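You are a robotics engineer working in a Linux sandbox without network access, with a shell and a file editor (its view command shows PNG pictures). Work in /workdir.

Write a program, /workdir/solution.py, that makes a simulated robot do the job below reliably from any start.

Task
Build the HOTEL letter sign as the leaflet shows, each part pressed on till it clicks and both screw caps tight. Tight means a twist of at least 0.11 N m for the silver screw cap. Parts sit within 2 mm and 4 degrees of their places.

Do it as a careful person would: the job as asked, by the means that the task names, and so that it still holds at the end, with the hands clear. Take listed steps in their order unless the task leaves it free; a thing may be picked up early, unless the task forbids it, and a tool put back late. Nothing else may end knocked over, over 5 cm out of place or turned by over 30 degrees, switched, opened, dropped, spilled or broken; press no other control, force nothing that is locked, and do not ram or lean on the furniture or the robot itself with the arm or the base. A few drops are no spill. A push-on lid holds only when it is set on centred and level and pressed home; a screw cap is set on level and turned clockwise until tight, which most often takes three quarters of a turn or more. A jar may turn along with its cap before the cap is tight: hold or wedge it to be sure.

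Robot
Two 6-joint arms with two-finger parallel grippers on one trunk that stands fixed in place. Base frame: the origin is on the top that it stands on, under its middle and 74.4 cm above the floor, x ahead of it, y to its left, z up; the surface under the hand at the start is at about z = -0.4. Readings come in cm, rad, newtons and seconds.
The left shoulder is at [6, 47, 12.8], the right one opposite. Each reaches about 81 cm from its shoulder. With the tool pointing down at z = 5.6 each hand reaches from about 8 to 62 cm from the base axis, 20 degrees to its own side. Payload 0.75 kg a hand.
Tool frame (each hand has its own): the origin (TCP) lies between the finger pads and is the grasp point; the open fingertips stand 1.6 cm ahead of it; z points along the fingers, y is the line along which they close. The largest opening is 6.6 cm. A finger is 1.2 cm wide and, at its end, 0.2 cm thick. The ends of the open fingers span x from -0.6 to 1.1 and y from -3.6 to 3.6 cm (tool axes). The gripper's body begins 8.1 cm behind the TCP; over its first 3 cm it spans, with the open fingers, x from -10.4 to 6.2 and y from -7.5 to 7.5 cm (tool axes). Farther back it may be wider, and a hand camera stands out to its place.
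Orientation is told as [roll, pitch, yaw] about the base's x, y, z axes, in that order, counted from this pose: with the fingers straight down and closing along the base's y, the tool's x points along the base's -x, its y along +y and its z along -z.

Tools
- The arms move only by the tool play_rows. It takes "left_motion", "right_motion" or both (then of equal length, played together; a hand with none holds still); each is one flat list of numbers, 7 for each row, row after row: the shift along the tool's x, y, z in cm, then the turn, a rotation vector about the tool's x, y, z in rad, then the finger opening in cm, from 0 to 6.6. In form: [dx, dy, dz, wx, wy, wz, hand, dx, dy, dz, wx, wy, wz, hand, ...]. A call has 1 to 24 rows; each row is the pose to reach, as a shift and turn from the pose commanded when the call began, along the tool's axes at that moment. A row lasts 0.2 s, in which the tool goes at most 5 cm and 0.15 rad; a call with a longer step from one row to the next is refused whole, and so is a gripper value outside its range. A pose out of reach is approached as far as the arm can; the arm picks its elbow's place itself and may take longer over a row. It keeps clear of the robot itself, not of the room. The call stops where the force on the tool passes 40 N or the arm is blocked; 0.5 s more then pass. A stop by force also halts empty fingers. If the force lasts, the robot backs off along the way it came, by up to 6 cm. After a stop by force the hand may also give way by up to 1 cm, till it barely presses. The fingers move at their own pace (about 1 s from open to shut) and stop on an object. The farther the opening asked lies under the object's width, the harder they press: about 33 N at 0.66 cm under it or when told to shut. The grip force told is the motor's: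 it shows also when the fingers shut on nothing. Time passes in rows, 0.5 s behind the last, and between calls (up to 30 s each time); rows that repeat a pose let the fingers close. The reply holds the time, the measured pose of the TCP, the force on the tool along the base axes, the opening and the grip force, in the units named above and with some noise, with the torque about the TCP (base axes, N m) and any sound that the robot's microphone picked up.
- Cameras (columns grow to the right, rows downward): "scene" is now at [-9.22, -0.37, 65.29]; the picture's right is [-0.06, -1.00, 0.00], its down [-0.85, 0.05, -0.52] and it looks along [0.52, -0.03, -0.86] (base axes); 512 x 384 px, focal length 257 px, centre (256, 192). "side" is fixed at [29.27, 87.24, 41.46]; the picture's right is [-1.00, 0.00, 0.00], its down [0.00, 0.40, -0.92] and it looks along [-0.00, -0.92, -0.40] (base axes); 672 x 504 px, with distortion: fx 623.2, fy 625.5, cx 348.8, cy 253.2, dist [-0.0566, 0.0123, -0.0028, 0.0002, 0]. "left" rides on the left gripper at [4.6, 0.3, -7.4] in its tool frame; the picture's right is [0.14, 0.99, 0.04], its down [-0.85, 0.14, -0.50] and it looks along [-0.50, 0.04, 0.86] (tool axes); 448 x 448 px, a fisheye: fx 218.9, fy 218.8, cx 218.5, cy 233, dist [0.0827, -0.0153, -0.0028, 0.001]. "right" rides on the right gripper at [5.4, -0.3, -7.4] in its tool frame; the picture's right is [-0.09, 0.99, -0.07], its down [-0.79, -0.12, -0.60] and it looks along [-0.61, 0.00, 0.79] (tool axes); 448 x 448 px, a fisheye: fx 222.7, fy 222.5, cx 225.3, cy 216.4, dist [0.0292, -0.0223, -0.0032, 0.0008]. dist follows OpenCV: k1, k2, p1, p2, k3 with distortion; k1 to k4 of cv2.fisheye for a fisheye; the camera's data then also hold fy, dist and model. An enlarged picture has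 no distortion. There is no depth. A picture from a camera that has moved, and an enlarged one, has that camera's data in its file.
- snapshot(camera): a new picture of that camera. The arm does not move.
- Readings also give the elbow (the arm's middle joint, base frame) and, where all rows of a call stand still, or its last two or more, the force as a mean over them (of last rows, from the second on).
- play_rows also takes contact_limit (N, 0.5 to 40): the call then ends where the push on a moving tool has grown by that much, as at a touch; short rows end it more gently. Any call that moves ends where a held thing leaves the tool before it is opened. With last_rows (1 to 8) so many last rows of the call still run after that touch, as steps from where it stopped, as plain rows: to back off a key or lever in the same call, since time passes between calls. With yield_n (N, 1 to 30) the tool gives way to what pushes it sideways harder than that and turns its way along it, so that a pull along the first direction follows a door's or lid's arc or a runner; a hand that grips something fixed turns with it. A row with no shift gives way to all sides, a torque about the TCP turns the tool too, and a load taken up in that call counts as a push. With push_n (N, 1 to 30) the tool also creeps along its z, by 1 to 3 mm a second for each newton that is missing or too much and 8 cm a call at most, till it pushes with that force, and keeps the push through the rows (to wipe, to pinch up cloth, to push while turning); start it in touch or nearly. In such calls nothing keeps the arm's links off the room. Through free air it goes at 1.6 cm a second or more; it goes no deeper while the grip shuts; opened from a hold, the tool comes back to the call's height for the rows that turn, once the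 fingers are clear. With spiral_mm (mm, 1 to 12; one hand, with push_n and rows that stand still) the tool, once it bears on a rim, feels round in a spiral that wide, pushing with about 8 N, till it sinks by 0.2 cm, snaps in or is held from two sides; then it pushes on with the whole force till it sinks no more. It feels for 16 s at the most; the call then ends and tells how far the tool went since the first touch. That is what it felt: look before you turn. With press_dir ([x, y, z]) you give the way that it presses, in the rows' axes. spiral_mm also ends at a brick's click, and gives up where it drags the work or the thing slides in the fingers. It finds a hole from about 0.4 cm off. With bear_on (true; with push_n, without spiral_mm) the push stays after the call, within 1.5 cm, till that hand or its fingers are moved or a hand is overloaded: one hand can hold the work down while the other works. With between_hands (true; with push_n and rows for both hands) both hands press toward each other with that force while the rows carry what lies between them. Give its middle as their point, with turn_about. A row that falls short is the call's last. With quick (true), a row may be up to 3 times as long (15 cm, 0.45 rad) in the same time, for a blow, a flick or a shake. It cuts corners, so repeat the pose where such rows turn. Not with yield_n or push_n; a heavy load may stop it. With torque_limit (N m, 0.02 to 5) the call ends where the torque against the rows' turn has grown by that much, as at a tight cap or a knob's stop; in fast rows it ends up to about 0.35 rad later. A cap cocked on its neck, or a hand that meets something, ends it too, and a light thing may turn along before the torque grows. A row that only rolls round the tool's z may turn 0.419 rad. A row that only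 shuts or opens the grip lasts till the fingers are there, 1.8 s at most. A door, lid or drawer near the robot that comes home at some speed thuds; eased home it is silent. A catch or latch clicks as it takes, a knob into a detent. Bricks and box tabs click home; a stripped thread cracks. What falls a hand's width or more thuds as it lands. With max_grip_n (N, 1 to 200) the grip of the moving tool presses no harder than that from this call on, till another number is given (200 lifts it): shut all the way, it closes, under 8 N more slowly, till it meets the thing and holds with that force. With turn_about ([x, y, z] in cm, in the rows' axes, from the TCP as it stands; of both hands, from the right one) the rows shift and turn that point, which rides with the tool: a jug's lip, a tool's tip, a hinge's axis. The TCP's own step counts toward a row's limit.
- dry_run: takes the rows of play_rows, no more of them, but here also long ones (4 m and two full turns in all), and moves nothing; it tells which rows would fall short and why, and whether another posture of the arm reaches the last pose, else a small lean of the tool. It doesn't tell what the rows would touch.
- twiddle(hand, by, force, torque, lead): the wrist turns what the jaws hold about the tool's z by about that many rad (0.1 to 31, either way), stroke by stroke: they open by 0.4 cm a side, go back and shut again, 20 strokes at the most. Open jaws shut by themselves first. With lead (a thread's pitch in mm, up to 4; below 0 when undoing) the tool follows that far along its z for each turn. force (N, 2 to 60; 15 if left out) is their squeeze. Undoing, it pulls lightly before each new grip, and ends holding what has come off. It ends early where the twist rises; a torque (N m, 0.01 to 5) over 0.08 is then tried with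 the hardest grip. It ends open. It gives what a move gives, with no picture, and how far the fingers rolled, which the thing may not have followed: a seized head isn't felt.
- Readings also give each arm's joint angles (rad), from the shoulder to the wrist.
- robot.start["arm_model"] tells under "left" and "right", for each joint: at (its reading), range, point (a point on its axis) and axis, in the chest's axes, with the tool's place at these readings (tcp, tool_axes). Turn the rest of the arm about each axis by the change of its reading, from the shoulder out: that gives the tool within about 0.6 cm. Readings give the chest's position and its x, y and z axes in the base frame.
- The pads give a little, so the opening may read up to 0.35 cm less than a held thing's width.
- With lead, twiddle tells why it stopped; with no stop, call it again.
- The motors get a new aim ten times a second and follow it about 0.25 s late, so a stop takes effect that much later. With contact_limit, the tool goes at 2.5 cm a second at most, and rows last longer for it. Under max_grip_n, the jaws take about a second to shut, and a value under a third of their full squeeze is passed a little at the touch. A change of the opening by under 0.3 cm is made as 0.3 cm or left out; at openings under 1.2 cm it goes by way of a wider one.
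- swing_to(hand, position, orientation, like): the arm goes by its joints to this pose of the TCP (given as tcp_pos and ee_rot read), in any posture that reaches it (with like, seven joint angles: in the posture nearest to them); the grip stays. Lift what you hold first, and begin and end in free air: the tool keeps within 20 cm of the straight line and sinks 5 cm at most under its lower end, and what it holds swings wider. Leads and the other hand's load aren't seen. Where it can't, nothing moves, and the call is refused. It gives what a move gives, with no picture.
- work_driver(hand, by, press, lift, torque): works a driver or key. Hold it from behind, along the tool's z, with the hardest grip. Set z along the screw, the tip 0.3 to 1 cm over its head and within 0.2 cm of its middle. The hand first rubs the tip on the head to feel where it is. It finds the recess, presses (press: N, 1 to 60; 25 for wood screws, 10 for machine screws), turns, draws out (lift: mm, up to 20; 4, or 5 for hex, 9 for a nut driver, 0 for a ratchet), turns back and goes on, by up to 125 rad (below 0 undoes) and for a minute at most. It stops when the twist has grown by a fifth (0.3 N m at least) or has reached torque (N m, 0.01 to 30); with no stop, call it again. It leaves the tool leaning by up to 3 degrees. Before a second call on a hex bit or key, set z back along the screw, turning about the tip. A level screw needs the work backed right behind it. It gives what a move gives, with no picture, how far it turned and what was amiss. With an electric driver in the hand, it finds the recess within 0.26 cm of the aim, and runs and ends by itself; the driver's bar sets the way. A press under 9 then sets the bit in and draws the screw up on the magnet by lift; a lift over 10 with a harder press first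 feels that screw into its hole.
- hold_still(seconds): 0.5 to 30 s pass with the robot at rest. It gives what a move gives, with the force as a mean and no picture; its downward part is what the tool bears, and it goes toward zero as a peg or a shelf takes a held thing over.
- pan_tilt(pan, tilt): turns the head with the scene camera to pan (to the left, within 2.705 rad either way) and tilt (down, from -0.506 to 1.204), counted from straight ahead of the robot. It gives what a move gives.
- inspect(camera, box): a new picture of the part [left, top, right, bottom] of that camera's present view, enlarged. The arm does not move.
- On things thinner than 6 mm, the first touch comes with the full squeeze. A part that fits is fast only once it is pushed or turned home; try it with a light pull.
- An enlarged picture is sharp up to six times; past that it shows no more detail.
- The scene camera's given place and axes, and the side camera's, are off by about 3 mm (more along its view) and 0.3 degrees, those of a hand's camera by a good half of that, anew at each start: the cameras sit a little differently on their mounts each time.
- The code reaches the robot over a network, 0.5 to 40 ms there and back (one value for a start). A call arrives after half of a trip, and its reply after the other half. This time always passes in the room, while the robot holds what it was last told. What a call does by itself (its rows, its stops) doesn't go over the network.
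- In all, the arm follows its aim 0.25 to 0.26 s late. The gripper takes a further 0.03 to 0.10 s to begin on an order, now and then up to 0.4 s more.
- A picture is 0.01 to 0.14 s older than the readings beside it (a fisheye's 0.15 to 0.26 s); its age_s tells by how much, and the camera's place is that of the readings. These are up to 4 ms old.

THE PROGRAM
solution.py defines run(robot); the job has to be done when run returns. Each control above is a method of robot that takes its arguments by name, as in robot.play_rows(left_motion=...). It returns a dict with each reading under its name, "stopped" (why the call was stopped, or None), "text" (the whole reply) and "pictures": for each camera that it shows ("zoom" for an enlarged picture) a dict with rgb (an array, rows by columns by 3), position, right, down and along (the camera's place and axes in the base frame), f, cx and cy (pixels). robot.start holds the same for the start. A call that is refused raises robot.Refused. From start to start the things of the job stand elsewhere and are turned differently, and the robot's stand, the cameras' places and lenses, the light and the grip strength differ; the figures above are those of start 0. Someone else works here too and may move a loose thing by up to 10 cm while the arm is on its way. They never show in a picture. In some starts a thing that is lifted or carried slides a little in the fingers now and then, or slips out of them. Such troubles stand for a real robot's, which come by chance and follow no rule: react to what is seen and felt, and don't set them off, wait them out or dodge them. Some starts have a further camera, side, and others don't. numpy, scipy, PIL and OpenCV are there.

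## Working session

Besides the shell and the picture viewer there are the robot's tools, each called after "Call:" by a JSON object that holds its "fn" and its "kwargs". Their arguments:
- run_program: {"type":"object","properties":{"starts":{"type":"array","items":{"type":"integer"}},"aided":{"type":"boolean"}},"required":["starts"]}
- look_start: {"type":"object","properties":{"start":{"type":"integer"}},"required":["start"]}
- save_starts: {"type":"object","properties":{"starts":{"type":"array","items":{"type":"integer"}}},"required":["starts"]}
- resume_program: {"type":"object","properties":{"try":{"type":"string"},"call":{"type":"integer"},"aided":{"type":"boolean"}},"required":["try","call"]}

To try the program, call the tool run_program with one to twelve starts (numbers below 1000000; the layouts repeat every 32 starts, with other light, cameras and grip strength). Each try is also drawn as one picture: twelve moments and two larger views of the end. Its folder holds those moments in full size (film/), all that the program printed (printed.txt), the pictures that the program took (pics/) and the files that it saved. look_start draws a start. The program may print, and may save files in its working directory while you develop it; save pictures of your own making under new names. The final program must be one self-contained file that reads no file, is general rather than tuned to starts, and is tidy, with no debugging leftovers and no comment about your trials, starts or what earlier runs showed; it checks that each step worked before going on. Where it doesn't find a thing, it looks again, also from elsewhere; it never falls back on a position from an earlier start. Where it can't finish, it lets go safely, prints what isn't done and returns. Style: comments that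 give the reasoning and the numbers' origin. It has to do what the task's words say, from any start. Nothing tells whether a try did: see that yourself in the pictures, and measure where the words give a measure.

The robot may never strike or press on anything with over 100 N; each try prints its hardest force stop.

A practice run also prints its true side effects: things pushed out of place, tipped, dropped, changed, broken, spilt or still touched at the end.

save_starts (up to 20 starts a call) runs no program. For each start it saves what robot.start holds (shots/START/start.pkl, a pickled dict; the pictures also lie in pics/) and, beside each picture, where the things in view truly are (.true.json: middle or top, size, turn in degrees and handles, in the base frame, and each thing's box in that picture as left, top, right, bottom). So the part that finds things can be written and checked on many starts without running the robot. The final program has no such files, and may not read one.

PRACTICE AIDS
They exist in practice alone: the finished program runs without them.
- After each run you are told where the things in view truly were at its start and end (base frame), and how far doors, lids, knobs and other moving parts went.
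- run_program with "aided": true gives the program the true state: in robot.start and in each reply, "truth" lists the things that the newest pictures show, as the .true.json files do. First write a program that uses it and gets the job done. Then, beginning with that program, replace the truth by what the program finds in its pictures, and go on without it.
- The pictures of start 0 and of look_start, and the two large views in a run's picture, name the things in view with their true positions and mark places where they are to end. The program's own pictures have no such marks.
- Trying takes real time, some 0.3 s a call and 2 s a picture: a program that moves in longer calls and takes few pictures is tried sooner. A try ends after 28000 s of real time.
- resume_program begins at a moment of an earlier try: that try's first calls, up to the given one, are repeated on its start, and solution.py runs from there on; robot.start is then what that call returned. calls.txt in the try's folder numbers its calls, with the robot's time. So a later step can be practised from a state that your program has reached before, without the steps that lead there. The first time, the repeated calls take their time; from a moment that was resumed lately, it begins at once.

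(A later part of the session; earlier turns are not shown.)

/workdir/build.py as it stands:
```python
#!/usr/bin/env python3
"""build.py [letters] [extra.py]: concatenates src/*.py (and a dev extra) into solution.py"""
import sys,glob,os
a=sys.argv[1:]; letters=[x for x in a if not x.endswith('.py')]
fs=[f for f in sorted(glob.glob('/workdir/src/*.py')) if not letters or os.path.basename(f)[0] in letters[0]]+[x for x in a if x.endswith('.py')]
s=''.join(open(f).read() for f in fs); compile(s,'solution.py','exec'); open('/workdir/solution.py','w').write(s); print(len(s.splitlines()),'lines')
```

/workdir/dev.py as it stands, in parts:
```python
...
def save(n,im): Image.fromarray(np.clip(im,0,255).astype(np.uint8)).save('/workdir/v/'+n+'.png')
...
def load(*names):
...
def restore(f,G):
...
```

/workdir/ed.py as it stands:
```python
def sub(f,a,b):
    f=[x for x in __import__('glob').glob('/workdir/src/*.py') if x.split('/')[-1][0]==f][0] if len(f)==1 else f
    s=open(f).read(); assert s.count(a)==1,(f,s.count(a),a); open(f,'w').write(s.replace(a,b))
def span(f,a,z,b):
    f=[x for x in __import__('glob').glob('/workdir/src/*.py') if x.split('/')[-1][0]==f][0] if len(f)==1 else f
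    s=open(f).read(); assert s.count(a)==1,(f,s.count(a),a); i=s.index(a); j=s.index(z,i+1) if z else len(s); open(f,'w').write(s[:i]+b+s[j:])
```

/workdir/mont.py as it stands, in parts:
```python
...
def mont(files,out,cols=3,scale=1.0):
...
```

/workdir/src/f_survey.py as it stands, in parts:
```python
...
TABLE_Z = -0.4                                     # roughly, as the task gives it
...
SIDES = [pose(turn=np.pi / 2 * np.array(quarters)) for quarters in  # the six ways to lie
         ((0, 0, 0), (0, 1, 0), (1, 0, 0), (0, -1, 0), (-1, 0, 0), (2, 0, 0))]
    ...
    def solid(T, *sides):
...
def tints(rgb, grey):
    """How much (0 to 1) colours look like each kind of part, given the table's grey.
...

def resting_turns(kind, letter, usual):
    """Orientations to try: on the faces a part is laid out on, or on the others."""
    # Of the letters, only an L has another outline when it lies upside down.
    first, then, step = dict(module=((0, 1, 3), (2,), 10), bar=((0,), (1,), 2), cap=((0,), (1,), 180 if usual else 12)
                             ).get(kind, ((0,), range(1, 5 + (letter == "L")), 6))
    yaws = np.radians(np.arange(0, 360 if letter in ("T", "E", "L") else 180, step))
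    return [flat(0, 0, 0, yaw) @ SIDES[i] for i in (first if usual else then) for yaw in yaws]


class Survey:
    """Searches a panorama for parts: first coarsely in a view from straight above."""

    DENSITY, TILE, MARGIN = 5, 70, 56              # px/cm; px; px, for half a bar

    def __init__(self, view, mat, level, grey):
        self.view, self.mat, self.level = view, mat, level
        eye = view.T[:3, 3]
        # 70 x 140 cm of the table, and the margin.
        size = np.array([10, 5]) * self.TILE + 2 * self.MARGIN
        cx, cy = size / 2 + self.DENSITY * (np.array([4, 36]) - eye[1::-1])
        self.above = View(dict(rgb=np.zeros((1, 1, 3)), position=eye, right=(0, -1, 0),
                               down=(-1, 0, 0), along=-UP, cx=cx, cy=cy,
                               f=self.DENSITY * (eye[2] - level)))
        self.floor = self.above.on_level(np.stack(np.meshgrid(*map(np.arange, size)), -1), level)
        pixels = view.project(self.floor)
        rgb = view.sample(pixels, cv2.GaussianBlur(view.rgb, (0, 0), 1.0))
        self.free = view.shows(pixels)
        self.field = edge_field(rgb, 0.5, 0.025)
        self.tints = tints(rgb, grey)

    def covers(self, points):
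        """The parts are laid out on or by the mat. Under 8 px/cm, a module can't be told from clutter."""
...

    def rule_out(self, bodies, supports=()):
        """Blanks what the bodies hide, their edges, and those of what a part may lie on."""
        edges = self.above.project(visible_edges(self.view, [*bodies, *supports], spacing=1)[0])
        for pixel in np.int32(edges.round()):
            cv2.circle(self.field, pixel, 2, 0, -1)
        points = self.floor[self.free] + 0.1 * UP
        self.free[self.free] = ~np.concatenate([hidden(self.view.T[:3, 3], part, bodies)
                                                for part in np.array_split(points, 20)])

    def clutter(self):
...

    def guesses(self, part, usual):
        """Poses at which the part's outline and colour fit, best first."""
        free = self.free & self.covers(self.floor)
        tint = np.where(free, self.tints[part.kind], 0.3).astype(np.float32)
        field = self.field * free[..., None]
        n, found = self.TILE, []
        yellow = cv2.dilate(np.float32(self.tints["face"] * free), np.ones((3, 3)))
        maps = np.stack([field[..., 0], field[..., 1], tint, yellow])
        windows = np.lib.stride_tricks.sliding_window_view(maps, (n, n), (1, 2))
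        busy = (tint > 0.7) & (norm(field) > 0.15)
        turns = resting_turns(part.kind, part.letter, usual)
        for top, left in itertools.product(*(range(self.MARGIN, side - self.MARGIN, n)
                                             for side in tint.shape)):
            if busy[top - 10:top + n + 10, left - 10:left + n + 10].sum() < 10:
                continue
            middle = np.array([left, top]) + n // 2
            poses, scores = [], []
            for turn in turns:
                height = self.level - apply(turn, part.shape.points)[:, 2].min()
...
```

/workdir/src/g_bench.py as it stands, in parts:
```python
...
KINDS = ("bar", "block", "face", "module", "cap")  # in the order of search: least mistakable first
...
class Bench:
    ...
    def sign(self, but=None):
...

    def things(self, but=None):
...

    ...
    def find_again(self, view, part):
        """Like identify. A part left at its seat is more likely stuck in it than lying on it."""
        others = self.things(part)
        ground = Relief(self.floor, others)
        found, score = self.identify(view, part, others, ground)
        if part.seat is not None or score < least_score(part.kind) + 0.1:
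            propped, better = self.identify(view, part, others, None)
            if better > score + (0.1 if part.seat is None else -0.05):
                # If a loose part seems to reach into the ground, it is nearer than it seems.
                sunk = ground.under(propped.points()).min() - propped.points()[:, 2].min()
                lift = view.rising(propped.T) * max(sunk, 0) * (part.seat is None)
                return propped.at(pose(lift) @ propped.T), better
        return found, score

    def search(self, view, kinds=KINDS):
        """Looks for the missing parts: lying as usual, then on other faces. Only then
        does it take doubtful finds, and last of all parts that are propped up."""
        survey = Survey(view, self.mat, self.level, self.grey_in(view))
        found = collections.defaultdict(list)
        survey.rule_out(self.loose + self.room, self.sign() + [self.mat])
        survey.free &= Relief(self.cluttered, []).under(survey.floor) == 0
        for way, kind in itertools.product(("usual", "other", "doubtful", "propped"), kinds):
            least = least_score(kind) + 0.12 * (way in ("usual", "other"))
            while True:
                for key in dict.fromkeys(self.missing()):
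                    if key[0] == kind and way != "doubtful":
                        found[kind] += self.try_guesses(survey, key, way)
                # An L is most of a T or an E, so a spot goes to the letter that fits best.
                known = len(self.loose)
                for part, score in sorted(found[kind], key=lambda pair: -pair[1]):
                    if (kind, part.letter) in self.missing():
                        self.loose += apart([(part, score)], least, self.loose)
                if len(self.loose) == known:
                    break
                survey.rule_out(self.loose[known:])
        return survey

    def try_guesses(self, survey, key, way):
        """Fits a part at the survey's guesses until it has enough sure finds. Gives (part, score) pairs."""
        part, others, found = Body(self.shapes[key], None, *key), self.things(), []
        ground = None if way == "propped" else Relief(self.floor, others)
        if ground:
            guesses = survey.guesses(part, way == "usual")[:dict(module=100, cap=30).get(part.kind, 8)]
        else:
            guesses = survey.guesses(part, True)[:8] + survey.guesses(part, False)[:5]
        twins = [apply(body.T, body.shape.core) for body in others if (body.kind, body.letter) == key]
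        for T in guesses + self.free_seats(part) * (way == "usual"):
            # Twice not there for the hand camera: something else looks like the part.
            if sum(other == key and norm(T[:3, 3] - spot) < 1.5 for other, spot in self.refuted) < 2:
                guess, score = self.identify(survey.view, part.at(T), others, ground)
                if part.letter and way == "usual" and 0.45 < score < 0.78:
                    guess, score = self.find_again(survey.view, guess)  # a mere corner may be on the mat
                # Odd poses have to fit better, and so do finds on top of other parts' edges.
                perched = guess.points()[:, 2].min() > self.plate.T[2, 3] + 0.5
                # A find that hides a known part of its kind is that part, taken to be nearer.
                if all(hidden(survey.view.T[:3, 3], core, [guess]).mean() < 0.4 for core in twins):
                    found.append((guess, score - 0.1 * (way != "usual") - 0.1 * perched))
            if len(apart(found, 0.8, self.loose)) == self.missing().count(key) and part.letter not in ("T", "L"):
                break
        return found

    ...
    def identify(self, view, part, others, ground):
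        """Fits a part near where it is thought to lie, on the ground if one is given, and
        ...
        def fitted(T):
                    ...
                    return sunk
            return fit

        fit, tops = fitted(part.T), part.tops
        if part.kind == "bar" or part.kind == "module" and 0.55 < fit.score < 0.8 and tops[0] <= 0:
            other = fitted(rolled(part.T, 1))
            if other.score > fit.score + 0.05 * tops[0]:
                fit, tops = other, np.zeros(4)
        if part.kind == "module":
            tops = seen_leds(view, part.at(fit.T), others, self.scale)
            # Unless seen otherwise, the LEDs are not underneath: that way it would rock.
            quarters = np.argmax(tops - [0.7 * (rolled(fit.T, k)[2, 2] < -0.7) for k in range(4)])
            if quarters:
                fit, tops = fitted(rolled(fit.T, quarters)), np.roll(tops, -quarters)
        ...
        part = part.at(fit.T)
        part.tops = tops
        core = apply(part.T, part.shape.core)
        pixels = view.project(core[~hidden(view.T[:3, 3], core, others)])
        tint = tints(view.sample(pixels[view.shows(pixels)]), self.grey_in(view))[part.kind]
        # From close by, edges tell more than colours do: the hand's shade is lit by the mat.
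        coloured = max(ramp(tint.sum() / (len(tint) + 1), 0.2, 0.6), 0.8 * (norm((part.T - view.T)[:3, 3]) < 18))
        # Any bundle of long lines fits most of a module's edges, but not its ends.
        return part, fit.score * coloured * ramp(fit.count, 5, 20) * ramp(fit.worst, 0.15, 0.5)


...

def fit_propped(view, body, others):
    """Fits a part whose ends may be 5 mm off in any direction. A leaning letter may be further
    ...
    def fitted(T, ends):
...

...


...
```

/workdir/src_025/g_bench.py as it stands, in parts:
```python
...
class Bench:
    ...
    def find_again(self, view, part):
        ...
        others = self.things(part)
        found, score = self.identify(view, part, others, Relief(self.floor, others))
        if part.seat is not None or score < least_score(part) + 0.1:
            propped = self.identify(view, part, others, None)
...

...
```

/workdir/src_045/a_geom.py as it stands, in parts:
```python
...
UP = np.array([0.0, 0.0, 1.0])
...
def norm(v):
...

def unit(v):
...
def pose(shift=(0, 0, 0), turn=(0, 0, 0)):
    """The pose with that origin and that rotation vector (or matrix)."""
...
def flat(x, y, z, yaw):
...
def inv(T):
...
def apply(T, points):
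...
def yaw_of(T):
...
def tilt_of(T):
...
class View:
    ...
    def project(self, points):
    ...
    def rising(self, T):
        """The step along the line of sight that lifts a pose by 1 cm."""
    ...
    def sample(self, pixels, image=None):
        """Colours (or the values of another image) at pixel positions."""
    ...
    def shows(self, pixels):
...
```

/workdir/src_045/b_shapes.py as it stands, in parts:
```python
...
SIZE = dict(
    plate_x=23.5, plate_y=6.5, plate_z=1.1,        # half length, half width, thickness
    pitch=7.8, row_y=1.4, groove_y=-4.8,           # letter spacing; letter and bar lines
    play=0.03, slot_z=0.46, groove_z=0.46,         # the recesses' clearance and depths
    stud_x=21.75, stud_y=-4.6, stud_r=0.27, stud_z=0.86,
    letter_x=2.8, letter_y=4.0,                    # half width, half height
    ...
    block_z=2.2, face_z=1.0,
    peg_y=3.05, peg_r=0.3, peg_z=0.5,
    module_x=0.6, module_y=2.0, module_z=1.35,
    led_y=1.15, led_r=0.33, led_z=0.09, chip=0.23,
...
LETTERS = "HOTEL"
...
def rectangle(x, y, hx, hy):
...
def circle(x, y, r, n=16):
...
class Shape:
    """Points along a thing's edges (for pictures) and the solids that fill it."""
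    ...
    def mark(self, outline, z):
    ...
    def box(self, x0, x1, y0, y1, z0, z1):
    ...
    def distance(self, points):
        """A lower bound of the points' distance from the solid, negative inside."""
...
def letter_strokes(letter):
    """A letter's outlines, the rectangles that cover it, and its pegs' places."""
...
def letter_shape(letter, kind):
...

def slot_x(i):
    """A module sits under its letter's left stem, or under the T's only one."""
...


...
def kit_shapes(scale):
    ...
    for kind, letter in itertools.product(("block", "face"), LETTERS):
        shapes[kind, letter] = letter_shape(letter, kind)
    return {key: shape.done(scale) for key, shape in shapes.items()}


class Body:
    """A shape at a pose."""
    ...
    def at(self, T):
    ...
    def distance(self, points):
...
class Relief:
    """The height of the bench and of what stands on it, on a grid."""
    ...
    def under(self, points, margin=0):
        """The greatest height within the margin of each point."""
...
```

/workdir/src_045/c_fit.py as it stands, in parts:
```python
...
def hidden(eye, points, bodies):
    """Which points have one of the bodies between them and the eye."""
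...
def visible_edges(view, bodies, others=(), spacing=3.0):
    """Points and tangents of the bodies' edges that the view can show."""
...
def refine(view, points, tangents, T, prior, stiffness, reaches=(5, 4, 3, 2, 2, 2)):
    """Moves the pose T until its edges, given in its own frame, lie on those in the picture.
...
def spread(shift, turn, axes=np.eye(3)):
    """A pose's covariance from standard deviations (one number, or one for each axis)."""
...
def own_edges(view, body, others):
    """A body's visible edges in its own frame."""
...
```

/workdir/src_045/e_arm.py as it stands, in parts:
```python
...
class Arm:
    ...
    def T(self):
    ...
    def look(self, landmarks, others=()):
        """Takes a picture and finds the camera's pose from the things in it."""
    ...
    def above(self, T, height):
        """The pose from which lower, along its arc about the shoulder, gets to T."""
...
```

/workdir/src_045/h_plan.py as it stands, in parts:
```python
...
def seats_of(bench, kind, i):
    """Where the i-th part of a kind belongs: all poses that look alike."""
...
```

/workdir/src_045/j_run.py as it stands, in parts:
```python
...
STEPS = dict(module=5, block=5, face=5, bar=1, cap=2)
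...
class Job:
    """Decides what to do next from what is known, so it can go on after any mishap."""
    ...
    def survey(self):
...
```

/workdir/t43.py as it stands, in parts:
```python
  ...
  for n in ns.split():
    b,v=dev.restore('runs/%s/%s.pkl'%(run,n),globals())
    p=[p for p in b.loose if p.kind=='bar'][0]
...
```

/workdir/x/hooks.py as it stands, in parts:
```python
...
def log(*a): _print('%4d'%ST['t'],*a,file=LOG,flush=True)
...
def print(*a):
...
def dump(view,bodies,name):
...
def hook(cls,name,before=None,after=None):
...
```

View /workdir/v/a.png

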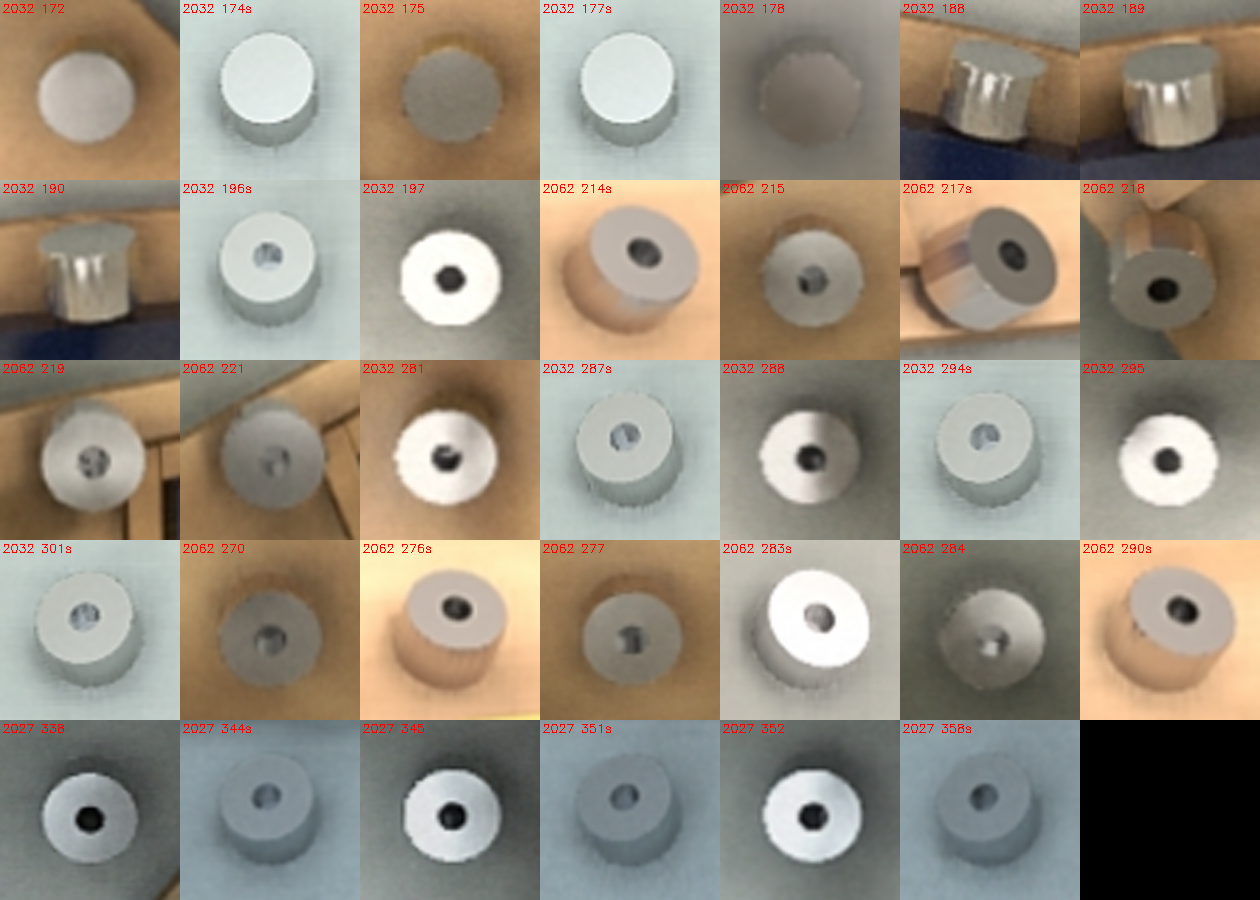

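```bash
cd /workdir && ./seg 050_start2012 1230 1405 | grep -v "   lower\|push\|TWIST" | cut -c1-150 | head -40; echo; ./seg 050_start169 1490 1560 | cut -c1-150; cat x/r1.py x/r2.py; grep -h -B6 "MISHAP.*left the tool\|MISHAP.*slipped" runs/0{29,31,32,33,34,36,41,43,44,45}_*/log.txt | grep MOVE | awk '{print $3}' | sort | uniq -c
cat > pk <<'E'
#!/usr/bin/env python3
# pk RUN x,y,z,r n n ... [RUN x,y,z,r n ...]: crops of saved views round a point, with the believed loose parts
from t29 import *
import t29,sys
ims=[]
for a in sys.argv[1:]:
    if '_' in a: d=a; continue
    if ',' in a: *c,R=map(float,a.split(',')); c=np.array(c); continue
    b,v=dev.restore('runs/%s/%s.pkl'%(d,a),vars(t29)); u=v.project(c); r=int(R*v.f[0]/norm(c-v.T[:3,3])); S=300
    im=cv2.resize(cv2.getRectSubPix(v.rgb,(2*r,2*r),tuple(map(float,u))),(S,S),interpolation=cv2.INTER_CUBIC).clip(0,255).astype('u1')
    L=[p for p in b.loose if norm(p.T[:3,3]-c)<2*R]
    if L:
        for q in (v.project(visible_edges(v,L,b.things(),4)[0])-u)*S/2/r+S/2: cv2.circle(im,np.int32(q),0,(255,0,0),2)
    cv2.putText(im,d[9:]+' '+a,(2,14),0,.5,(0,255,0),2); ims.append(im)
mont(ims,'v/a.png',4,1)
E
chmod +x pk
```

```text
1231 #133 look .90/627 [.08 .03 -0] part .98 [-.06 .03 .02 0 0 -.01] 
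1242 #134 look .91/456 [-.05 .01 .05] took True .96 w 5.38 miss [-.01 .15 -.09]
1246 #135 look .87/840 [-0 -.05 -.08] hold .94 [-.02 .01 -.02 .01 .01 -0] w 5.38
1249 #136 look .89/689 [.01 -0 -.03] hold .96 [-0 0 -0 -0 0 0] w 5.38
1254 lower [-.03 -.01 .59 -0 -0 0] [-.01 -.01 .13 -0 0 0] [-.7 1.6 6.5]
1258 #137 look .85/943 [-.04 0 -.03] STANDS .95 [-.01 -.04 .14 -.02 -0 0]
1263 lower [-3 4.3 11.2]
1266 HEARD snap None [-.1 -3.4 21.9]
1268 MISHAP there is no way to grasp the face
1276 #138 SURVEY missing [('face' 'T')] scale .979 [28.25 4.74 1.54]
1276 #139 SURVEY missing [('face' 'T')] scale .979 [28.25 4.74 1.54]
1313 #140 look .90/286 [-.04 .05 -.02] part .58 [-0 -.01 -0 0 -0 0] 
1313 #141 SURVEY missing [('face' 'T')] scale .979 [28.25 4.74 1.54]
1323 #143 SURVEY missing [('face' 'T')] scale .979 [28.25 4.74 1.54]
1329 #144 look .85/1059 [-.12 -.04 -.12] part .71 [-0 .05 .12 -.46 -.04 -0] 
1329 #145 SURVEY missing [] scale .979 [28.25 4.74 1.54]
1329 MOVE face T left [34.67 3.75 3.59] -> [29.58 4.9 4.18] seat lean 35 10 w 1.86 cost 3.0 wall 1833
1339 #146 look .84/960 [.04 .02 -.12] part .98 [.04 -.03 -.11 .04 -.04 -0] 
1351 #147 look .80/612 [-.05 .01 -.12] took True .89 w 1.74 miss [.1 .09 -.13]
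1354 #148 look .90/983 [-.04 -.04 -.02] hold .98 [.02 -0 .16 -.01 -.01 0] w 1.74
1357 #149 look .88/838 [-.02 -.04 -.08] hold .98 [0 0 -.02 -.01 -.01 -0] w 1.74
1362 lower [-.05 .02 .58 -0 0 0] [-.01 .09 .43 -0 0 0] [-2.9 3.1 8.6]
1375 #150 look .86/1312 [.03 .03 -.06] STANDS .99 [.01 -.1 .41 -.04 .01 -.01]
1384 lower [-3.3 4.5 12.3]
1391 #151 look .87/1163 [-.02 0 -.02] STANDS .97 [.01 -.08 .41 -.03 .01 -.01]
1396 lower [-3.1 4.4 12.5]
1403 MISHAP the part has to come out again

1494 #162 SURVEY missing [('face' 'O')] scale .955 [29.16 -1.04 1.5]
1494 TRUTH yellow letter o face [29.1 1.3 4.5] [5.3 7.6 .9] found None
1494 #163 SURVEY missing [('face' 'O')] scale .955 [29.16 -1.04 1.5]
1520 #165 SURVEY missing [('face' 'O')] scale .955 [29.16 -1.04 1.5]
1527 #167 SURVEY missing [('face' 'O')] scale .955 [29.16 -1.04 1.5]
1540 #168 look .87/817 [0 -.07 -.04] part .58 [-.2 .07 .1 0 .04 -.13] 
1540 #168 look .87/817 [0 -.07 -.04] part .90 [-.03 -.73 -.89 -.68 -.19 -.1] 
1540 #169 SURVEY missing [] scale .955 [29.16 -1.04 1.5]
1540 MISHAP there is no way to grasp the face
1551 #170 SURVEY missing [('face' 'O')] scale .955 [29.17 -1.04 1.5]
1551 #171 SURVEY missing [('face' 'O')] scale .955 [29.17 -1.04 1.5]

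def run(robot):
    try:
        b=Builder(robot)
        drive(b,lambda b:b.fitted['bar',0])
        b.survey()
    except Exception: log(traceback.format_exc())

def run(robot):
    b=Builder(robot); al=b.fitted
    for kind in('bar','cap'):
        try:
            b.fitted={k:None for k in al if k[0]==kind}; ST['mis']=0
            drive(b,lambda b:any(b.fitted.values()),most=1); b.recover()
        except Exception: log(traceback.format_exc())
      3 bar
      9 block
      2 cap
     12 face
      5 module
```

```bash
cd /workdir && ./lg 050_start2012 "MOVE face T|SURVEY|part \." | awk '$1>1400 && $1<1620' | cut -c1-120 | head; ./pk 050_start2012 34.8,3.8,3.6,6 138s 144 146 050_start169 29.1,1.3,4.5,7 162s 165s 167s 169s 050_start2012 29.7,4.8,4.7,6 152s
```

```text
1410 #152 SURVEY missing [] scale .979 [28.25 4.73 1.53]
1410 MOVE face T left [29.72 4.86 4.34] -> [29.58 4.9 4.17] seat lean 0 0 w 1.86 cost .3 wall 1931
1517 #162 SURVEY missing [] scale .979 [28.27 4.72 1.53]
1517 #163 SURVEY missing [] scale .979 [28.27 4.72 1.53]
1517 MOVE face T left [29.93 4.85 4.4] -> [29.6 4.89 4.18] seat lean 0 0 w 1.86 cost .3 wall 2092
```

View /workdir/v/a.png

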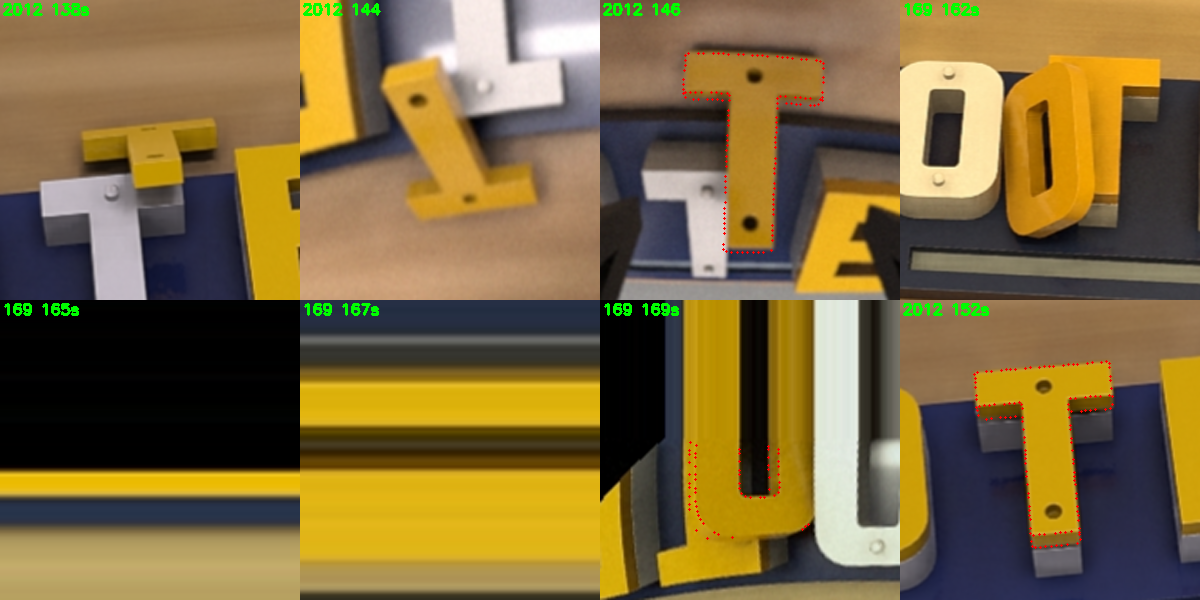

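```bash
cd /workdir && cat > e1.py <<'E'
from ed import *
sub('b','''    peg_y=3.05, peg_r=0.3, peg_z=0.5,
''','''    peg_y=3.05, peg_r=0.3, peg_z=0.5, hole_r=0.32,
''')
sub('b','''def slot_x(i):''','''def holes_shape(kind, letter):
    """The holes in the underside of a letter or cap, as they would show on top were it flipped."""
    shape, z = Shape(0.06), SIZE[kind + "_z"] / 2
    if kind == "block":
        x = slot_x(LETTERS.index(letter)) - (LETTERS.index(letter) - 2) * SIZE["pitch"]
        holes = [rectangle(x, 0, SIZE["module_x"] + SIZE["play"], SIZE["module_y"] + SIZE["play"])]
    else:
        holes = [circle(x, y, SIZE["hole_r"]) for x, y in (letter_strokes(letter)[2] if letter else [(0, 0)])]
    for hole in holes:
        shape.mark(hole @ flip(letter)[:2, :2], z)
    return shape.box(0, 0.01, 0, 0.01, 0, 0.01)


def flip(letter):
    """The half turn that lays a part upside down and keeps its outline, unless it is an L."""
    return pose(turn=(np.pi, 0, 0) if letter == "E" else (0, np.pi, 0))


def slot_x(i):''')
sub('b','''        shapes[kind, letter] = letter_shape(letter, kind)
''','''        shapes[kind, letter] = letter_shape(letter, kind)
    for key in [("cap", ""), *itertools.product(("block", "face"), "HOTE")]:
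        shapes[key, "holes"] = holes_shape(*key)
''')
sub('g','''def fit_propped(view''','''def holes_score(view, holes, others):
    """How well holes show (0 to 1), or None if they can't be seen from there."""
    points, tangents = own_edges(view, holes, others)
    if len(points) < 6 or holes.T[:3, 2] @ unit((view.T - holes.T)[:3, 3]) < 0.3:
        return None
    fit = refine(view, points, tangents, holes.T, holes.T, np.linalg.inv(spread(0.05, 0.01)), (3, 2, 2))
    return fit.score, fit.worst, len(points)


def fit_propped(view''')
E
python3 e1.py; cat > t67.py <<'E'
from t29 import *
import t29,sys,re,time
rows=[]
for d in sorted(sum([glob.glob('runs/%s_*'%r) for r in sys.argv[2:]],[])):
    key=None
    for l in open(d+'/log.txt'):
        m=re.search(r'MOVE (\w+) ([HOTEL]?) ?(left|right) \[([^\]]*)\]',l)
        if m: key=(m[1],m[2]); c=np.array(m[4].split(),float)
        m=re.search(r'#(\d+) look.* part ([.\d]+)',l); s=re.search(r'#(\d+) SURVEY',l)
        if m and key and key[0] in('cap','face','block') and key[1]!='L' and float(m[2])>.55: f='%03d'%int(m[1])
        elif s and (int(s[1])==1 or '050' in d and np.random.rand()<.3): f='%03ds'%int(s[1])
        else: continue
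        b,v=dev.restore(d+'/'+f+'.pkl',vars(t29))
        P=[p for p in b.loose if ((p.kind,p.letter),'holes') in b.shapes and (s or (p.kind,p.letter)==key and norm(p.T[:3,3]-c)<1)]
        if m: key=None
        for p in P:
            g,sc=b.find_again(v,p) if m else (p,1)
            if sc<.55: continue
            h=holes_score(v,Body(b.shapes[(p.kind,p.letter),'holes'],g.T),b.things(p))
            if h: rows.append((d[5:],f,p.kind,p.letter,v.fisheye is not None,*h,g.T[:3,3]))
pickle.dump(rows,open(sys.argv[1],'wb'))
E
export OMP_NUM_THREADS=1 OPENBLAS_NUM_THREADS=1; (python3 t67.py o1 050 > o1.txt 2>&1 & python3 t67.py o2 044 045 >o2.txt 2>&1; wait); cat o1.txt o2.txt; cat > t68.py <<'E'
import pickle,numpy as np
R=pickle.load(open('o1','rb'))+pickle.load(open('o2','rb'))
for k in('cap','face','block'):
  for near in(0,1):
    r=[x for x in R if x[2]==k and x[4]==near]
    print(k,near,len(r),'score',np.histogram([x[5] for x in r],10,(0,1))[0],'worst',np.histogram([x[6] for x in r],10,(0,1))[0])
for x in R:
    if x[5]>.45 and not(x[2]=='cap' and x[5]>.85 and x[0][-4:] in('2032','2027','2062')): print(*x[:5],'%.2f %.2f %d'%x[5:8],x[8].round(1))
E
python3 t68.py
```

```text
cap 0 191 score [166   0   1   0   1   1   0   0   2  20] worst [165   2   2   0   0   0   0   3   1  18]
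cap 1 154 score [59 21 11  1  2  1  5  4  7 43] worst [62 26  5  2  3  3  3  5  7 38]
face 0 241 score [235   4   0   0   0   0   0   0   0   2] worst [236   2   1   0   0   0   0   0   1   1]
face 1 202 score [162  28   3   1   0   0   1   1   3   3] worst [169  23   2   0   0   1   2   2   0   3]
block 0 193 score [185   7   1   0   0   0   0   0   0   0] worst [193   0   0   0   0   0   0   0   0   0]
block 1 176 score [174   1   1   0   0   0   0   0   0   0] worst [175   1   0   0   0   0   0   0   0   0]
050_start2012 146 face T True 0.77 0.67 22 [34.7  3.7  3.5]
050_start2012 153 face T True 0.84 0.74 21 [29.4  4.9  4.6]
050_start2012 164 face T True 0.80 0.69 21 [29.7  4.9  4.6]
050_start2012 172 face T True 0.83 0.73 21 [15.   0.3  0.1]
050_start2012 183 face T True 0.99 0.97 20 [29.6  4.8  4.5]
050_start2012 190s face T False 0.94 0.86 22 [15.2  6.6  0.1]
050_start2012 191 face T True 0.98 0.95 11 [15.2  6.7  0.1]
050_start2012 199 face T True 0.69 0.53 21 [40.5  9.7  0.9]
050_start2012 210s face T False 0.99 0.98 18 [29.8  4.8  4.4]
050_start2012 211 face T True 0.99 0.99 19 [29.6  4.8  4.5]
050_start2027 261 cap  True 0.65 0.50 12 [27.7 15.9  1.1]
050_start2027 275 cap  True 0.75 0.68 11 [24.9 17.7  1.1]
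050_start2027 282 cap  True 0.82 0.75 11 [24.9 17.7  1.1]
050_start2027 324 cap  True 0.69 0.59 11 [18.4  9.6  0.3]
050_start2027 331 cap  True 0.69 0.53 11 [24.9 17.8  1.1]
050_start2027 359 cap  True 0.79 0.74 12 [17.8 13.8  0.3]
050_start2032 188 cap  True 0.53 0.26 10 [20.  13.6  1. ]
050_start2032 190 cap  True 0.45 0.31 11 [19.9 13.7  1.1]
050_start2032 302 cap  True 0.80 0.64 10 [15.3 12.6  0.3]
050_start2062 217s cap  False 0.51 0.20 10 [ 22.2 -31.2   1.1]
050_start2062 219 cap  True 0.78 0.61 11 [ 22.2 -31.    1.1]
050_start2062 256 cap  True 0.83 0.76 11 [ 13.1 -19.7   0.3]
050_start2062 277 cap  True 0.67 0.43 11 [ 38.4 -18.5   1.1]
050_start2062 284 cap  True 0.70 0.45 11 [ 13.1 -19.6   0.3]
050_start2062 298 cap  True 0.70 0.56 11 [ 14.1 -18.1   0.3]
```

```bash
cd /workdir && cat > e1.py <<'E'
from ed import *
span('g','def holes_score(view','def fit_propped(view','''def right_way_up(view, part, holes, others):
    """A letter's or cap's pose, flipped if the side that shows isn't the one that should."""
    flipped = part.T @ flip(part.letter)
    facing = part.T[:3, 2] @ unit((view.T - part.T)[:3, 3])
    T = part.T if facing > 0 else flipped
    points, tangents = own_edges(view, Body(holes, T), others)
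    if len(points) < 6 or abs(facing) < 0.3:
        return part.T
    # Holes score over 0.65, a plain top under 0.4.
    score = refine(view, points, tangents, T, T, np.linalg.inv(spread(0.05, 0.01)), (3, 2, 2)).score
    return flipped if (score > 0.55 if facing > 0 else score < 0.2) else part.T


def is_near(view, part):
    return norm((part.T - view.T)[:3, 3]) < 18


def leaned(view, body, solids):
    """A pose slid along the line of sight until the body touches something. From
    close by a picture tells the distance, too; then it is only kept from sinking in."""
    lifts = np.arange(max(-6, TABLE_Z - 0.1 - body.points()[:, 2].min()), 8, 0.1)
    points = body.points()[::4] + lifts[:, None, None] * view.rising(body.T)
    depths = -np.min([solid.distance(points).min(1) for solid in solids
                      if solid.distance(body.T[:3, 3]) < body.shape.radius + 6], 0, initial=0)
    costs = depths + 0.1 * lifts + 0.4 * abs(lifts) * is_near(view, body)
    return pose(lifts[costs.argmin()] * view.rising(body.T)) @ body.T


''')
sub('g','''                # If a loose part seems to reach into the ground, it is nearer than it seems.
                sunk = ground.under(propped.points()).min() - propped.points()[:, 2].min()
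                lift = view.rising(propped.T) * max(sunk, 0) * (part.seat is None)
                return propped.at(pose(lift) @ propped.T), better
''','''                return propped, better
''')
sub('g','''        ground = Relief(self.floor, others)
        found, score = self.identify(view, part, others, ground)
''','''        found, score = self.identify(view, part, others, Relief(self.floor, others))
''')
sub('g','''            guesses = survey.guesses(part, way == "usual")[:dict(module=100, cap=30).get(part.kind, 8)]
        else:
            guesses = survey.guesses(part, True)[:8] + survey.guesses(part, False)[:5]
''','''            guesses = survey.guesses(part, way)[:dict(module=100, cap=30).get(part.kind, 8)]
        else:
            guesses = [leaned(survey.view, part.at(T), others + [self.mat])
                       for way, count in (("usual", 6), ("propped", 8), ("other", 3))
                       for T in survey.guesses(part, way)[:count]]
''')
sub('g','''        if part.kind == "module":
            tops = seen_leds''','''        if part.kind == "cap" and fit.score < 0.8 and is_near(view, part):
            turns = resting_turns("cap", "", "usual") + resting_turns("cap", "", "other")
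            other = max((fitted(pose(part.T[:3, 3]) @ turn) for turn in turns), key=lambda f: f.score)
            fit = other if other.score > max(fit.score + 0.12, 0.75) else fit
        if part.kind == "module":
            tops = seen_leds''')
sub('g','''        part.tops = tops
''','''        part.tops = tops
        if not ground and part.seat is None:
            part.T = leaned(view, part, others + [self.mat])
        holes = self.shapes.get((part.kind, part.letter, "holes"))
        if holes and fit.score > 0.6:
            part.T = right_way_up(view, part, holes, others)
''')
sub('g','0.8 * (norm((part.T - view.T)[:3, 3]) < 18))','0.8 * is_near(view, part))')
sub('b','shapes[key, "holes"]','shapes[(*key, "holes")]')
span('f','def resting_turns','class Survey','''def resting_turns(kind, letter, way):
    """Orientations to try: on the faces a part is laid out on, on the others, or propped up."""
    # Of the letters, only an L has another outline when it lies upside down.
    usual, other, step = dict(module=((0, 1, 3), (2,), 10), bar=((0,), (1,), 2), cap=((0,), (1,), 180)
                              ).get(kind, ((0,), range(1, 5 + (letter == "L")), 6))
    if way == "propped":
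        slope, step = (0.15, 4) if kind == "bar" else (0.7, max(15, 2 * step))
        sides = [pose(turn=(x, y, 0)) for x, y in circle(0, 0, slope, 8)]
    else:
        sides = [SIDES[i] for i in (usual if way == "usual" else other)]
        step = step if way == "usual" else min(step, 12)
    yaws = np.radians(np.arange(0, 360 if letter in ("T", "E", "L") else 180, step))
    return [flat(0, 0, 0, yaw) @ side for side in sides for yaw in yaws]


''')
sub('f','def guesses(self, part, usual)','def guesses(self, part, way)')
sub('f','resting_turns(part.kind, part.letter, usual)','resting_turns(part.kind, part.letter, way)')
E
python3 e1.py; cat > t69.py <<'E'
# searches for dropped parts in the panorama after each drop, against the truth
from t29 import *
import t29,sys,re,time
cases=[]
for d in sorted(sum([glob.glob('runs/%s_*'%r) for r in sys.argv[2:]],[])):
    L=open(d+'/log.txt').read().split('\n'); offs=[]; cs=[]
    for i,l in enumerate(L):
        m=re.search(r'DROP (\w+) ([HOTEL]?) ?\[([^\]]*)',l)
        if m: key=(m[1],m[2]); at=np.array(m[3].split(),float)
        m=re.search(r'#(\d+) SURVEY',l)
        if m: n=int(m[1])
        m=re.search(r'TRUTH [^\[]*\[([^\]]*)\]',l)
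        if m:
            c=np.array(m[1].split(),float); o=re.search(r'array\(\[([^\]]*)',l)
            if o: offs.append(np.array(o[1].split(','),float))
            if norm((c-at)[:2])<10: cs.append((d,n,key,c))
    cases+=[(*c[:3],c[3]+np.median(offs,0)) for c in cs]
cases+=[('runs/045_start176',100,('face','O'),np.array([34.84,-.04,3.75])),('runs/045_start176',121,('face','O'),np.array([34.84,-.04,3.75]))]
good=0;tt=0
for d,n,key,c in cases[int(sys.argv[1])::2]:
    b,v=dev.restore('%s/%03ds.pkl'%(d,n),vars(t29)); t=time.time()
    b.loose=[p for p in b.loose if (p.kind,p.letter)!=key or key[0]=='module' and norm(p.T[:3,3]-c)>4]; k=len(b.loose)
    b.missing=lambda b=b:[key]*(len(b.loose)==k)
    b.search(v,[key[0]]); P=b.loose[k:]; tt+=time.time()-t
    if P and norm(P[0].T[:3,3]-c)<.55: good+=1
    else: print(d[9:],n,key,c,'%.0fs'%(time.time()-t),[(p.T[:3,3]-c,int(np.degrees(tilt_of(p.T)))) for p in P],flush=True)
print(good,'of',len(cases[int(sys.argv[1])::2]),int(tt),'s')
E
export OMP_NUM_THREADS=1 OPENBLAS_NUM_THREADS=1; (python3 t69.py 0 050 > o1.txt 2>&1 & python3 t69.py 1 050 >o2.txt 2>&1; wait); cat o1.txt o2.txt
```

```text
start169 25 ('module', '') [38.22  3.43  1.15] 21s [(array([ -8.69, -10.03,   0.94]), 89)]
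start169 35 ('module', '') [38.22  3.43  1.15] 2s [(array([-2.84,  0.72,  1.  ]), 0)]
start2019 108 ('face', 'E') [33.1  -5.07  3.49] 29s [(array([-0.25,  4.64, -0.54]), 56)]
start176 121 ('face', 'O') [34.84 -0.04  3.75] 17s [(array([ 0.66, -0.08, -0.84]), 53)]
30 of 34 195 s
start2027 93 ('block', 'L') [ 36.56 -19.73   2.72] 32s []
start2030 73 ('block', 'E') [ 36.07 -19.17   3.27] 2s [(array([ 0.44, -0.19, -0.84]), 7)]
31 of 33 187 s
```

```bash
cd /workdir && ./pk 050_start169 38.2,3.4,1.2,4 025s 29.5,-6.6,2,4 025s 050_start2019 33,-3,3.5,8 108s 050_start2027 36.5,-19.7,2.7,7 093s
```

```text
(no output)
```

View /workdir/v/a.png

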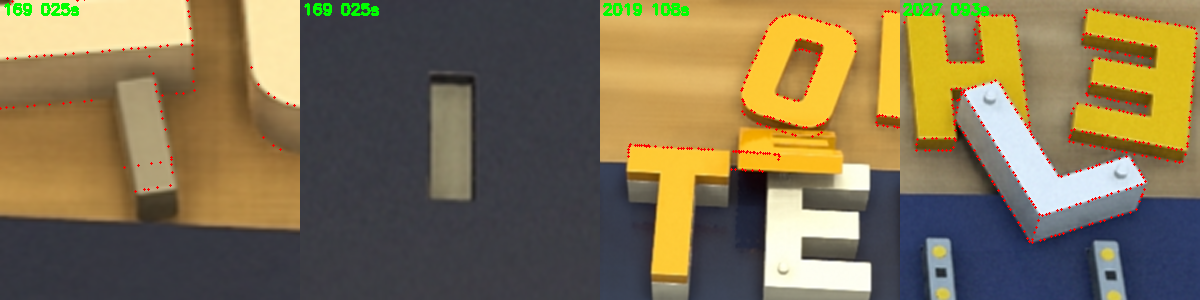

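```bash
cd /workdir && cat > t70.py <<'E'
from t29 import *
import t29
b,v=dev.restore('runs/050_start2027/093s.pkl',vars(t29))
p=[p for p in b.loose if (p.kind,p.letter)==('block','L')][0]; b.loose.remove(p); print(p.T[:3,3],yaw_of(p.T))
s=b.search(v,[]); oth=b.things(); G=Relief(b.floor,oth)
for T in s.guesses(p,'usual')[:8]:
    g,sc=b.identify(v,p.at(T),oth,G); print(T[:3,3],'%.2f'%yaw_of(T),g.T[:3,3],'%.2f'%sc)
g,sc=b.identify(v,p,oth,G); print(sc,tints(v.sample(v.project(apply(g.T,g.shape.core))),b.grey)['block'].mean())
im=np.dstack([s.tints['block']*s.free,norm(s.field)*s.free,s.free*.3]); c=np.int32(s.above.project(p.T[:3,3]))
save('a',cv2.resize(im[c[1]-60:c[1]+60,c[0]-100:c[0]+100]*255.,None,fx=3,fy=3))
E
python3 t70.py
```

```text
[ 36.64 -19.68   2.51] -1.2232975967625292
[64.91 15.06  1.5 ] 1.68 [66.02 15.12  0.72] 0.00
[ 63.34 -34.94   1.5 ] -1.88 [ 64.37 -35.45   0.72] 0.00
[ 19.05 -43.4    1.5 ] 0.10 [ 19.44 -44.02   0.72] 0.00
[61.17 14.47  1.5 ] 1.68 [62.1  14.7   0.72] 0.00
[ 61.37 -34.35   1.5 ] -1.88 [ 62.35 -34.85   0.72] 0.00
[ 57.63 -33.17   1.5 ] -1.88 [ 58.23 -33.3    0.72] 0.00
[ 19.05 -42.22   1.5 ] 0.10 [ 18.79 -41.95   1.76] 0.00
[  6.65 -30.61   1.5 ] 0.00 [  6.83 -31.35   0.72] 0.00
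0.9656668906190361 1.0
```

View /workdir/v/a.png

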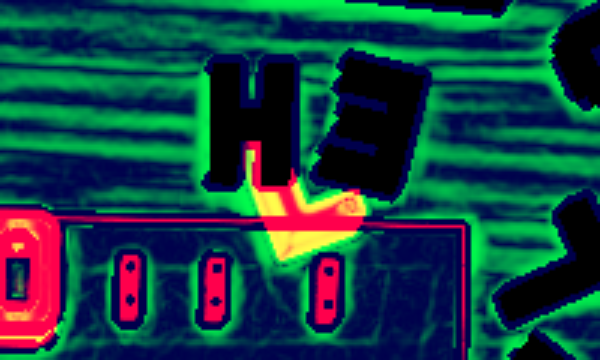

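```bash
cd /workdir && cat > e1.py <<'E'
from ed import *
sub('f','''        points = self.floor[self.free] + 0.1 * UP
        self.free[self.free] = ~np.concatenate([hidden(self.view.T[:3, 3], part, bodies)
                                                for part in np.array_split(points, 20)])
''','''        self.free = self.beside(bodies, self.free)

    def beside(self, bodies, area):
        """What the bodies leave to be seen of an area."""
        rest, points = area.copy(), self.floor[area] + 0.1 * UP
        rest[area] = ~np.concatenate([hidden(self.view.T[:3, 3], part, bodies)
                                      for part in np.array_split(points, 20)])
        return rest
''')
sub('f','''        self.free = view.shows(pixels)
''','''        self.area = self.free = view.shows(pixels)  # where parts may be; where none is known yet
''')
sub('f','''    def guesses(self, part, way):
        """Poses at which the part's outline and colour fit, best first."""
        free = self.free & self.covers(self.floor)
''','''    def guesses(self, part, way, area):
        """Poses at which the part's outline and colour fit, best first."""
        free = area & self.covers(self.floor)
''')
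sub('g','''        survey.rule_out(self.loose + self.room, self.sign() + [self.mat])
        survey.free &= Relief(self.cluttered, []).under(survey.floor) == 0
''','''        survey.area = survey.free = survey.beside(
            self.room, survey.area & (Relief(self.cluttered, []).under(survey.floor) == 0))
        survey.rule_out(self.loose, self.sign() + self.room + [self.mat])
''')
span('g','''        if ground:
            guesses = survey''','''        for T in guesses + self''','''        twins = [body for body in others if (body.kind, body.letter) == key]
        if ground:
            guesses = survey.guesses(part, way, survey.free)[:dict(module=100, cap=30).get(part.kind, 8)]
        else:
            area = survey.beside(twins, survey.area)
            guesses = [leaned(survey.view, part.at(T), others + [self.mat])
                       for turns, count in (("usual", 6), ("propped", 8), ("other", 3))
                       for T in survey.guesses(part, turns, area)[:count]]
        cores = [apply(body.T, body.shape.core) for body in twins]
''')
sub('g','for core in twins)','for core in cores)')
E
python3 e1.py; export OMP_NUM_THREADS=1 OPENBLAS_NUM_THREADS=1; (python3 t69.py 0 050 > o1.txt 2>&1 & python3 t69.py 1 050 >o2.txt 2>&1; wait); cat o1.txt o2.txt; cat t24.py
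```

```text
start169 25 ('module', '') [38.22  3.43  1.15] 19s [(array([ -8.69, -10.03,   0.94]), 89)]
start169 35 ('module', '') [38.22  3.43  1.15] 2s [(array([-2.84,  0.72,  1.  ]), 0)]
start2019 108 ('face', 'E') [33.1  -5.07  3.49] 30s [(array([0.05, 0.2 , 0.58]), 51)]
start176 121 ('face', 'O') [34.84 -0.04  3.75] 21s [(array([ 0.66, -0.08, -0.84]), 53)]
30 of 34 190 s
start2030 73 ('block', 'E') [ 36.07 -19.17   3.27] 3s [(array([ 0.44, -0.19, -0.84]), 7)]
32 of 33 196 s
from dev import *
import sys,time
exec(load(*'abcdefgh'))
np.set_printoptions(precision=1,suppress=True,linewidth=200)
st=pickle.load(open('shots/0/start.pkl','rb'))
class A: pass
arms=[]
for h in('left','right'):
    a=A(); a.name=h; a.shunned=[]; a.chain=Chain(st['arm_model'][h],np.array(st['chest position'])); arms.append(a)
for d in sorted(glob.glob('runs/%s_*'%sys.argv[2]))[int(sys.argv[1])::2]:
    b0,view=restore(d+'/001s.pkl',globals()); t=time.time()
    b=Bench(view,b0.plate.T,b0.scale); b.search(view); out=[]
    for p in b.loose:
        if min([9]+[norm((p.T-o.T)[:3,3]) for o in b0.loose if (o.kind,o.letter)==(p.kind,p.letter)])>.3: out.append((p.kind,p.letter,p.T[:3,3]))
    print(d[-2:],'%.0fs'%(time.time()-t),b.missing(),out,flush=True)
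    for p in b.loose:
        if not np.isfinite(Grasps(p.shape,p.kind,p.letter,b.scale).costs(p.T,Relief(b.floor+4*b.cluttered,[b.plate]),arms).min()): print('  ungraspable',p.kind,p.letter,p.T[:3,3])
```

```bash
cd /workdir && cat > x/res.py <<'E'

PATIENCE=16
def _inject(s,view,kinds=KINDS):
    if not s.seated and not s.loose and 'inj' not in ST:
        ST['inj']=1
        for kind in STEPS:
            for i in range(STEPS[kind]):
                if (kind,i) not in OPEN and kind not in OPEN:
                    key=(kind,LETTERS[i] if kind in('block','face') else '')
                    p=Body(s.shapes[key],seats_of(s,kind,i)[0],*key); p.seat,p.fast=i,True; s.seated.append(p)
hook(Bench,'search',_inject)
_os=Job.open_seats
Job.open_seats=lambda s:[k for k in _os(s) if k[0] not in SKIP]
E
cat > res <<'E'
#!/bin/bash
# res RUN t "OPEN" "SKIP" [extra hooks]: builds for a resume, prints the call number
echo "
OPEN=$3; SKIP=$4" > x/open.py
./build.py x/hooks.py x/open.py x/res.py $5; awk -v t=$2 '$2<=t{n=$0} END{print n}' runs/$1/calls.txt
E
chmod +x res; ./seg 050_start2012 1600 1625 | cut -c1-100; ./res 050_start2012 1618 "[('face',2),'bar','cap']" "['bar','cap']"
```

```text
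1602 push 0 [.23 -.38 .4 -.01 .01 -.01] [29.31 4.65 3.73] [-1.2 .3 10.5]
1602 MISHAP the part doesn't go in
1617 lower [2.86 -15.19 -3.71 -0 -0 -1.94] [2.91 -15.07 -3.73 0 -0 -1.94] [-.6 4 8.4]
2489 lines
932 1617.9 s play_rows
```

Call:
{"fn": "resume_program", "kwargs": {"try": "050_start2012", "call": 935}}

```text
start 2012: the program ran to its end; ended at 1627 s after 2 calls; force stops 0; side effects: none; picture: runs/051_start2012/film.png
truly, at the start (base frame, cm): grey light module middle [46.9, 36.1, 1.1], turned -109.0 degrees; grey light module middle [47.3, 31.1, 1.3], turned -74.0 degrees; grey light module middle [49.2, 23.0, 1.1], turned -178.0 degrees; grey light module middle [51.2, 8.9, 1.1], turned 125.0 degrees; grey light module middle [49.6, 4.6, 1.1], turned 45.0 degrees; white letter h block middle [37.2, 39.3, 1.9], turned -132.0 degrees; white letter o block middle [43.1, 7.8, 1.9], turned -67.0 degrees; white letter t block middle [41.1, 17.0, 1.9], turned 26.0 degrees; white letter e block middle [45.5, 48.4, 1.5], turned -155.0 degrees; white letter l block middle [38.6, 30.2, 1.9], turned -80.0 degrees; yellow letter h face middle [42.8, -0.6, 1.0], turned -76.0 degrees; yellow letter o face middle [42.8, -11.7, 1.0], turned -84.0 degrees; yellow letter t face middle [50.1, -27.5, 1.0], turned -30.0 degrees; yellow letter e face middle [27.8, -25.2, 1.0], turned -96.0 degrees; yellow letter l face middle [43.8, -19.6, 1.0], turned 92.0 degrees; red light bar middle [53.4, -10.6, 1.4], turned 87.0 degrees
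truly, at the end (base frame, cm): grey light module middle [30.0, 5.0, 2.0], turned -83.0 degrees; grey light module middle [28.0, 21.9, 2.0], turned 96.0 degrees; grey light module middle [31.6, -8.4, 1.9], turned 97.0 degrees; grey light module middle [30.7, -0.8, 2.0], turned -83.0 degrees; grey light module middle [28.9, 14.3, 2.0], turned 97.0 degrees; white letter h block middle [28.2, 20.1, 3.1], turned 97.0 degrees; white letter o block middle [29.1, 12.5, 3.1], turned -82.0 degrees; white letter t block middle [30.0, 5.0, 3.1], turned -83.0 degrees; white letter e block middle [30.9, -2.6, 3.1], turned -84.0 degrees; white letter l block middle [31.8, -10.2, 3.1], turned -82.0 degrees; yellow letter h face middle [28.2, 20.1, 4.4], turned -83.0 degrees; yellow letter o face middle [29.1, 12.5, 4.4], turned 98.0 degrees; yellow letter t face middle [15.4, 0.3, 0.2], turned -15.0 degrees; yellow letter e face middle [30.9, -2.6, 4.4], turned -83.0 degrees; yellow letter l face middle [31.8, -10.2, 4.4], turned -82.0 degrees; red light bar middle [53.5, -10.6, 1.4], turned 87.0 degrees
CRASH
```

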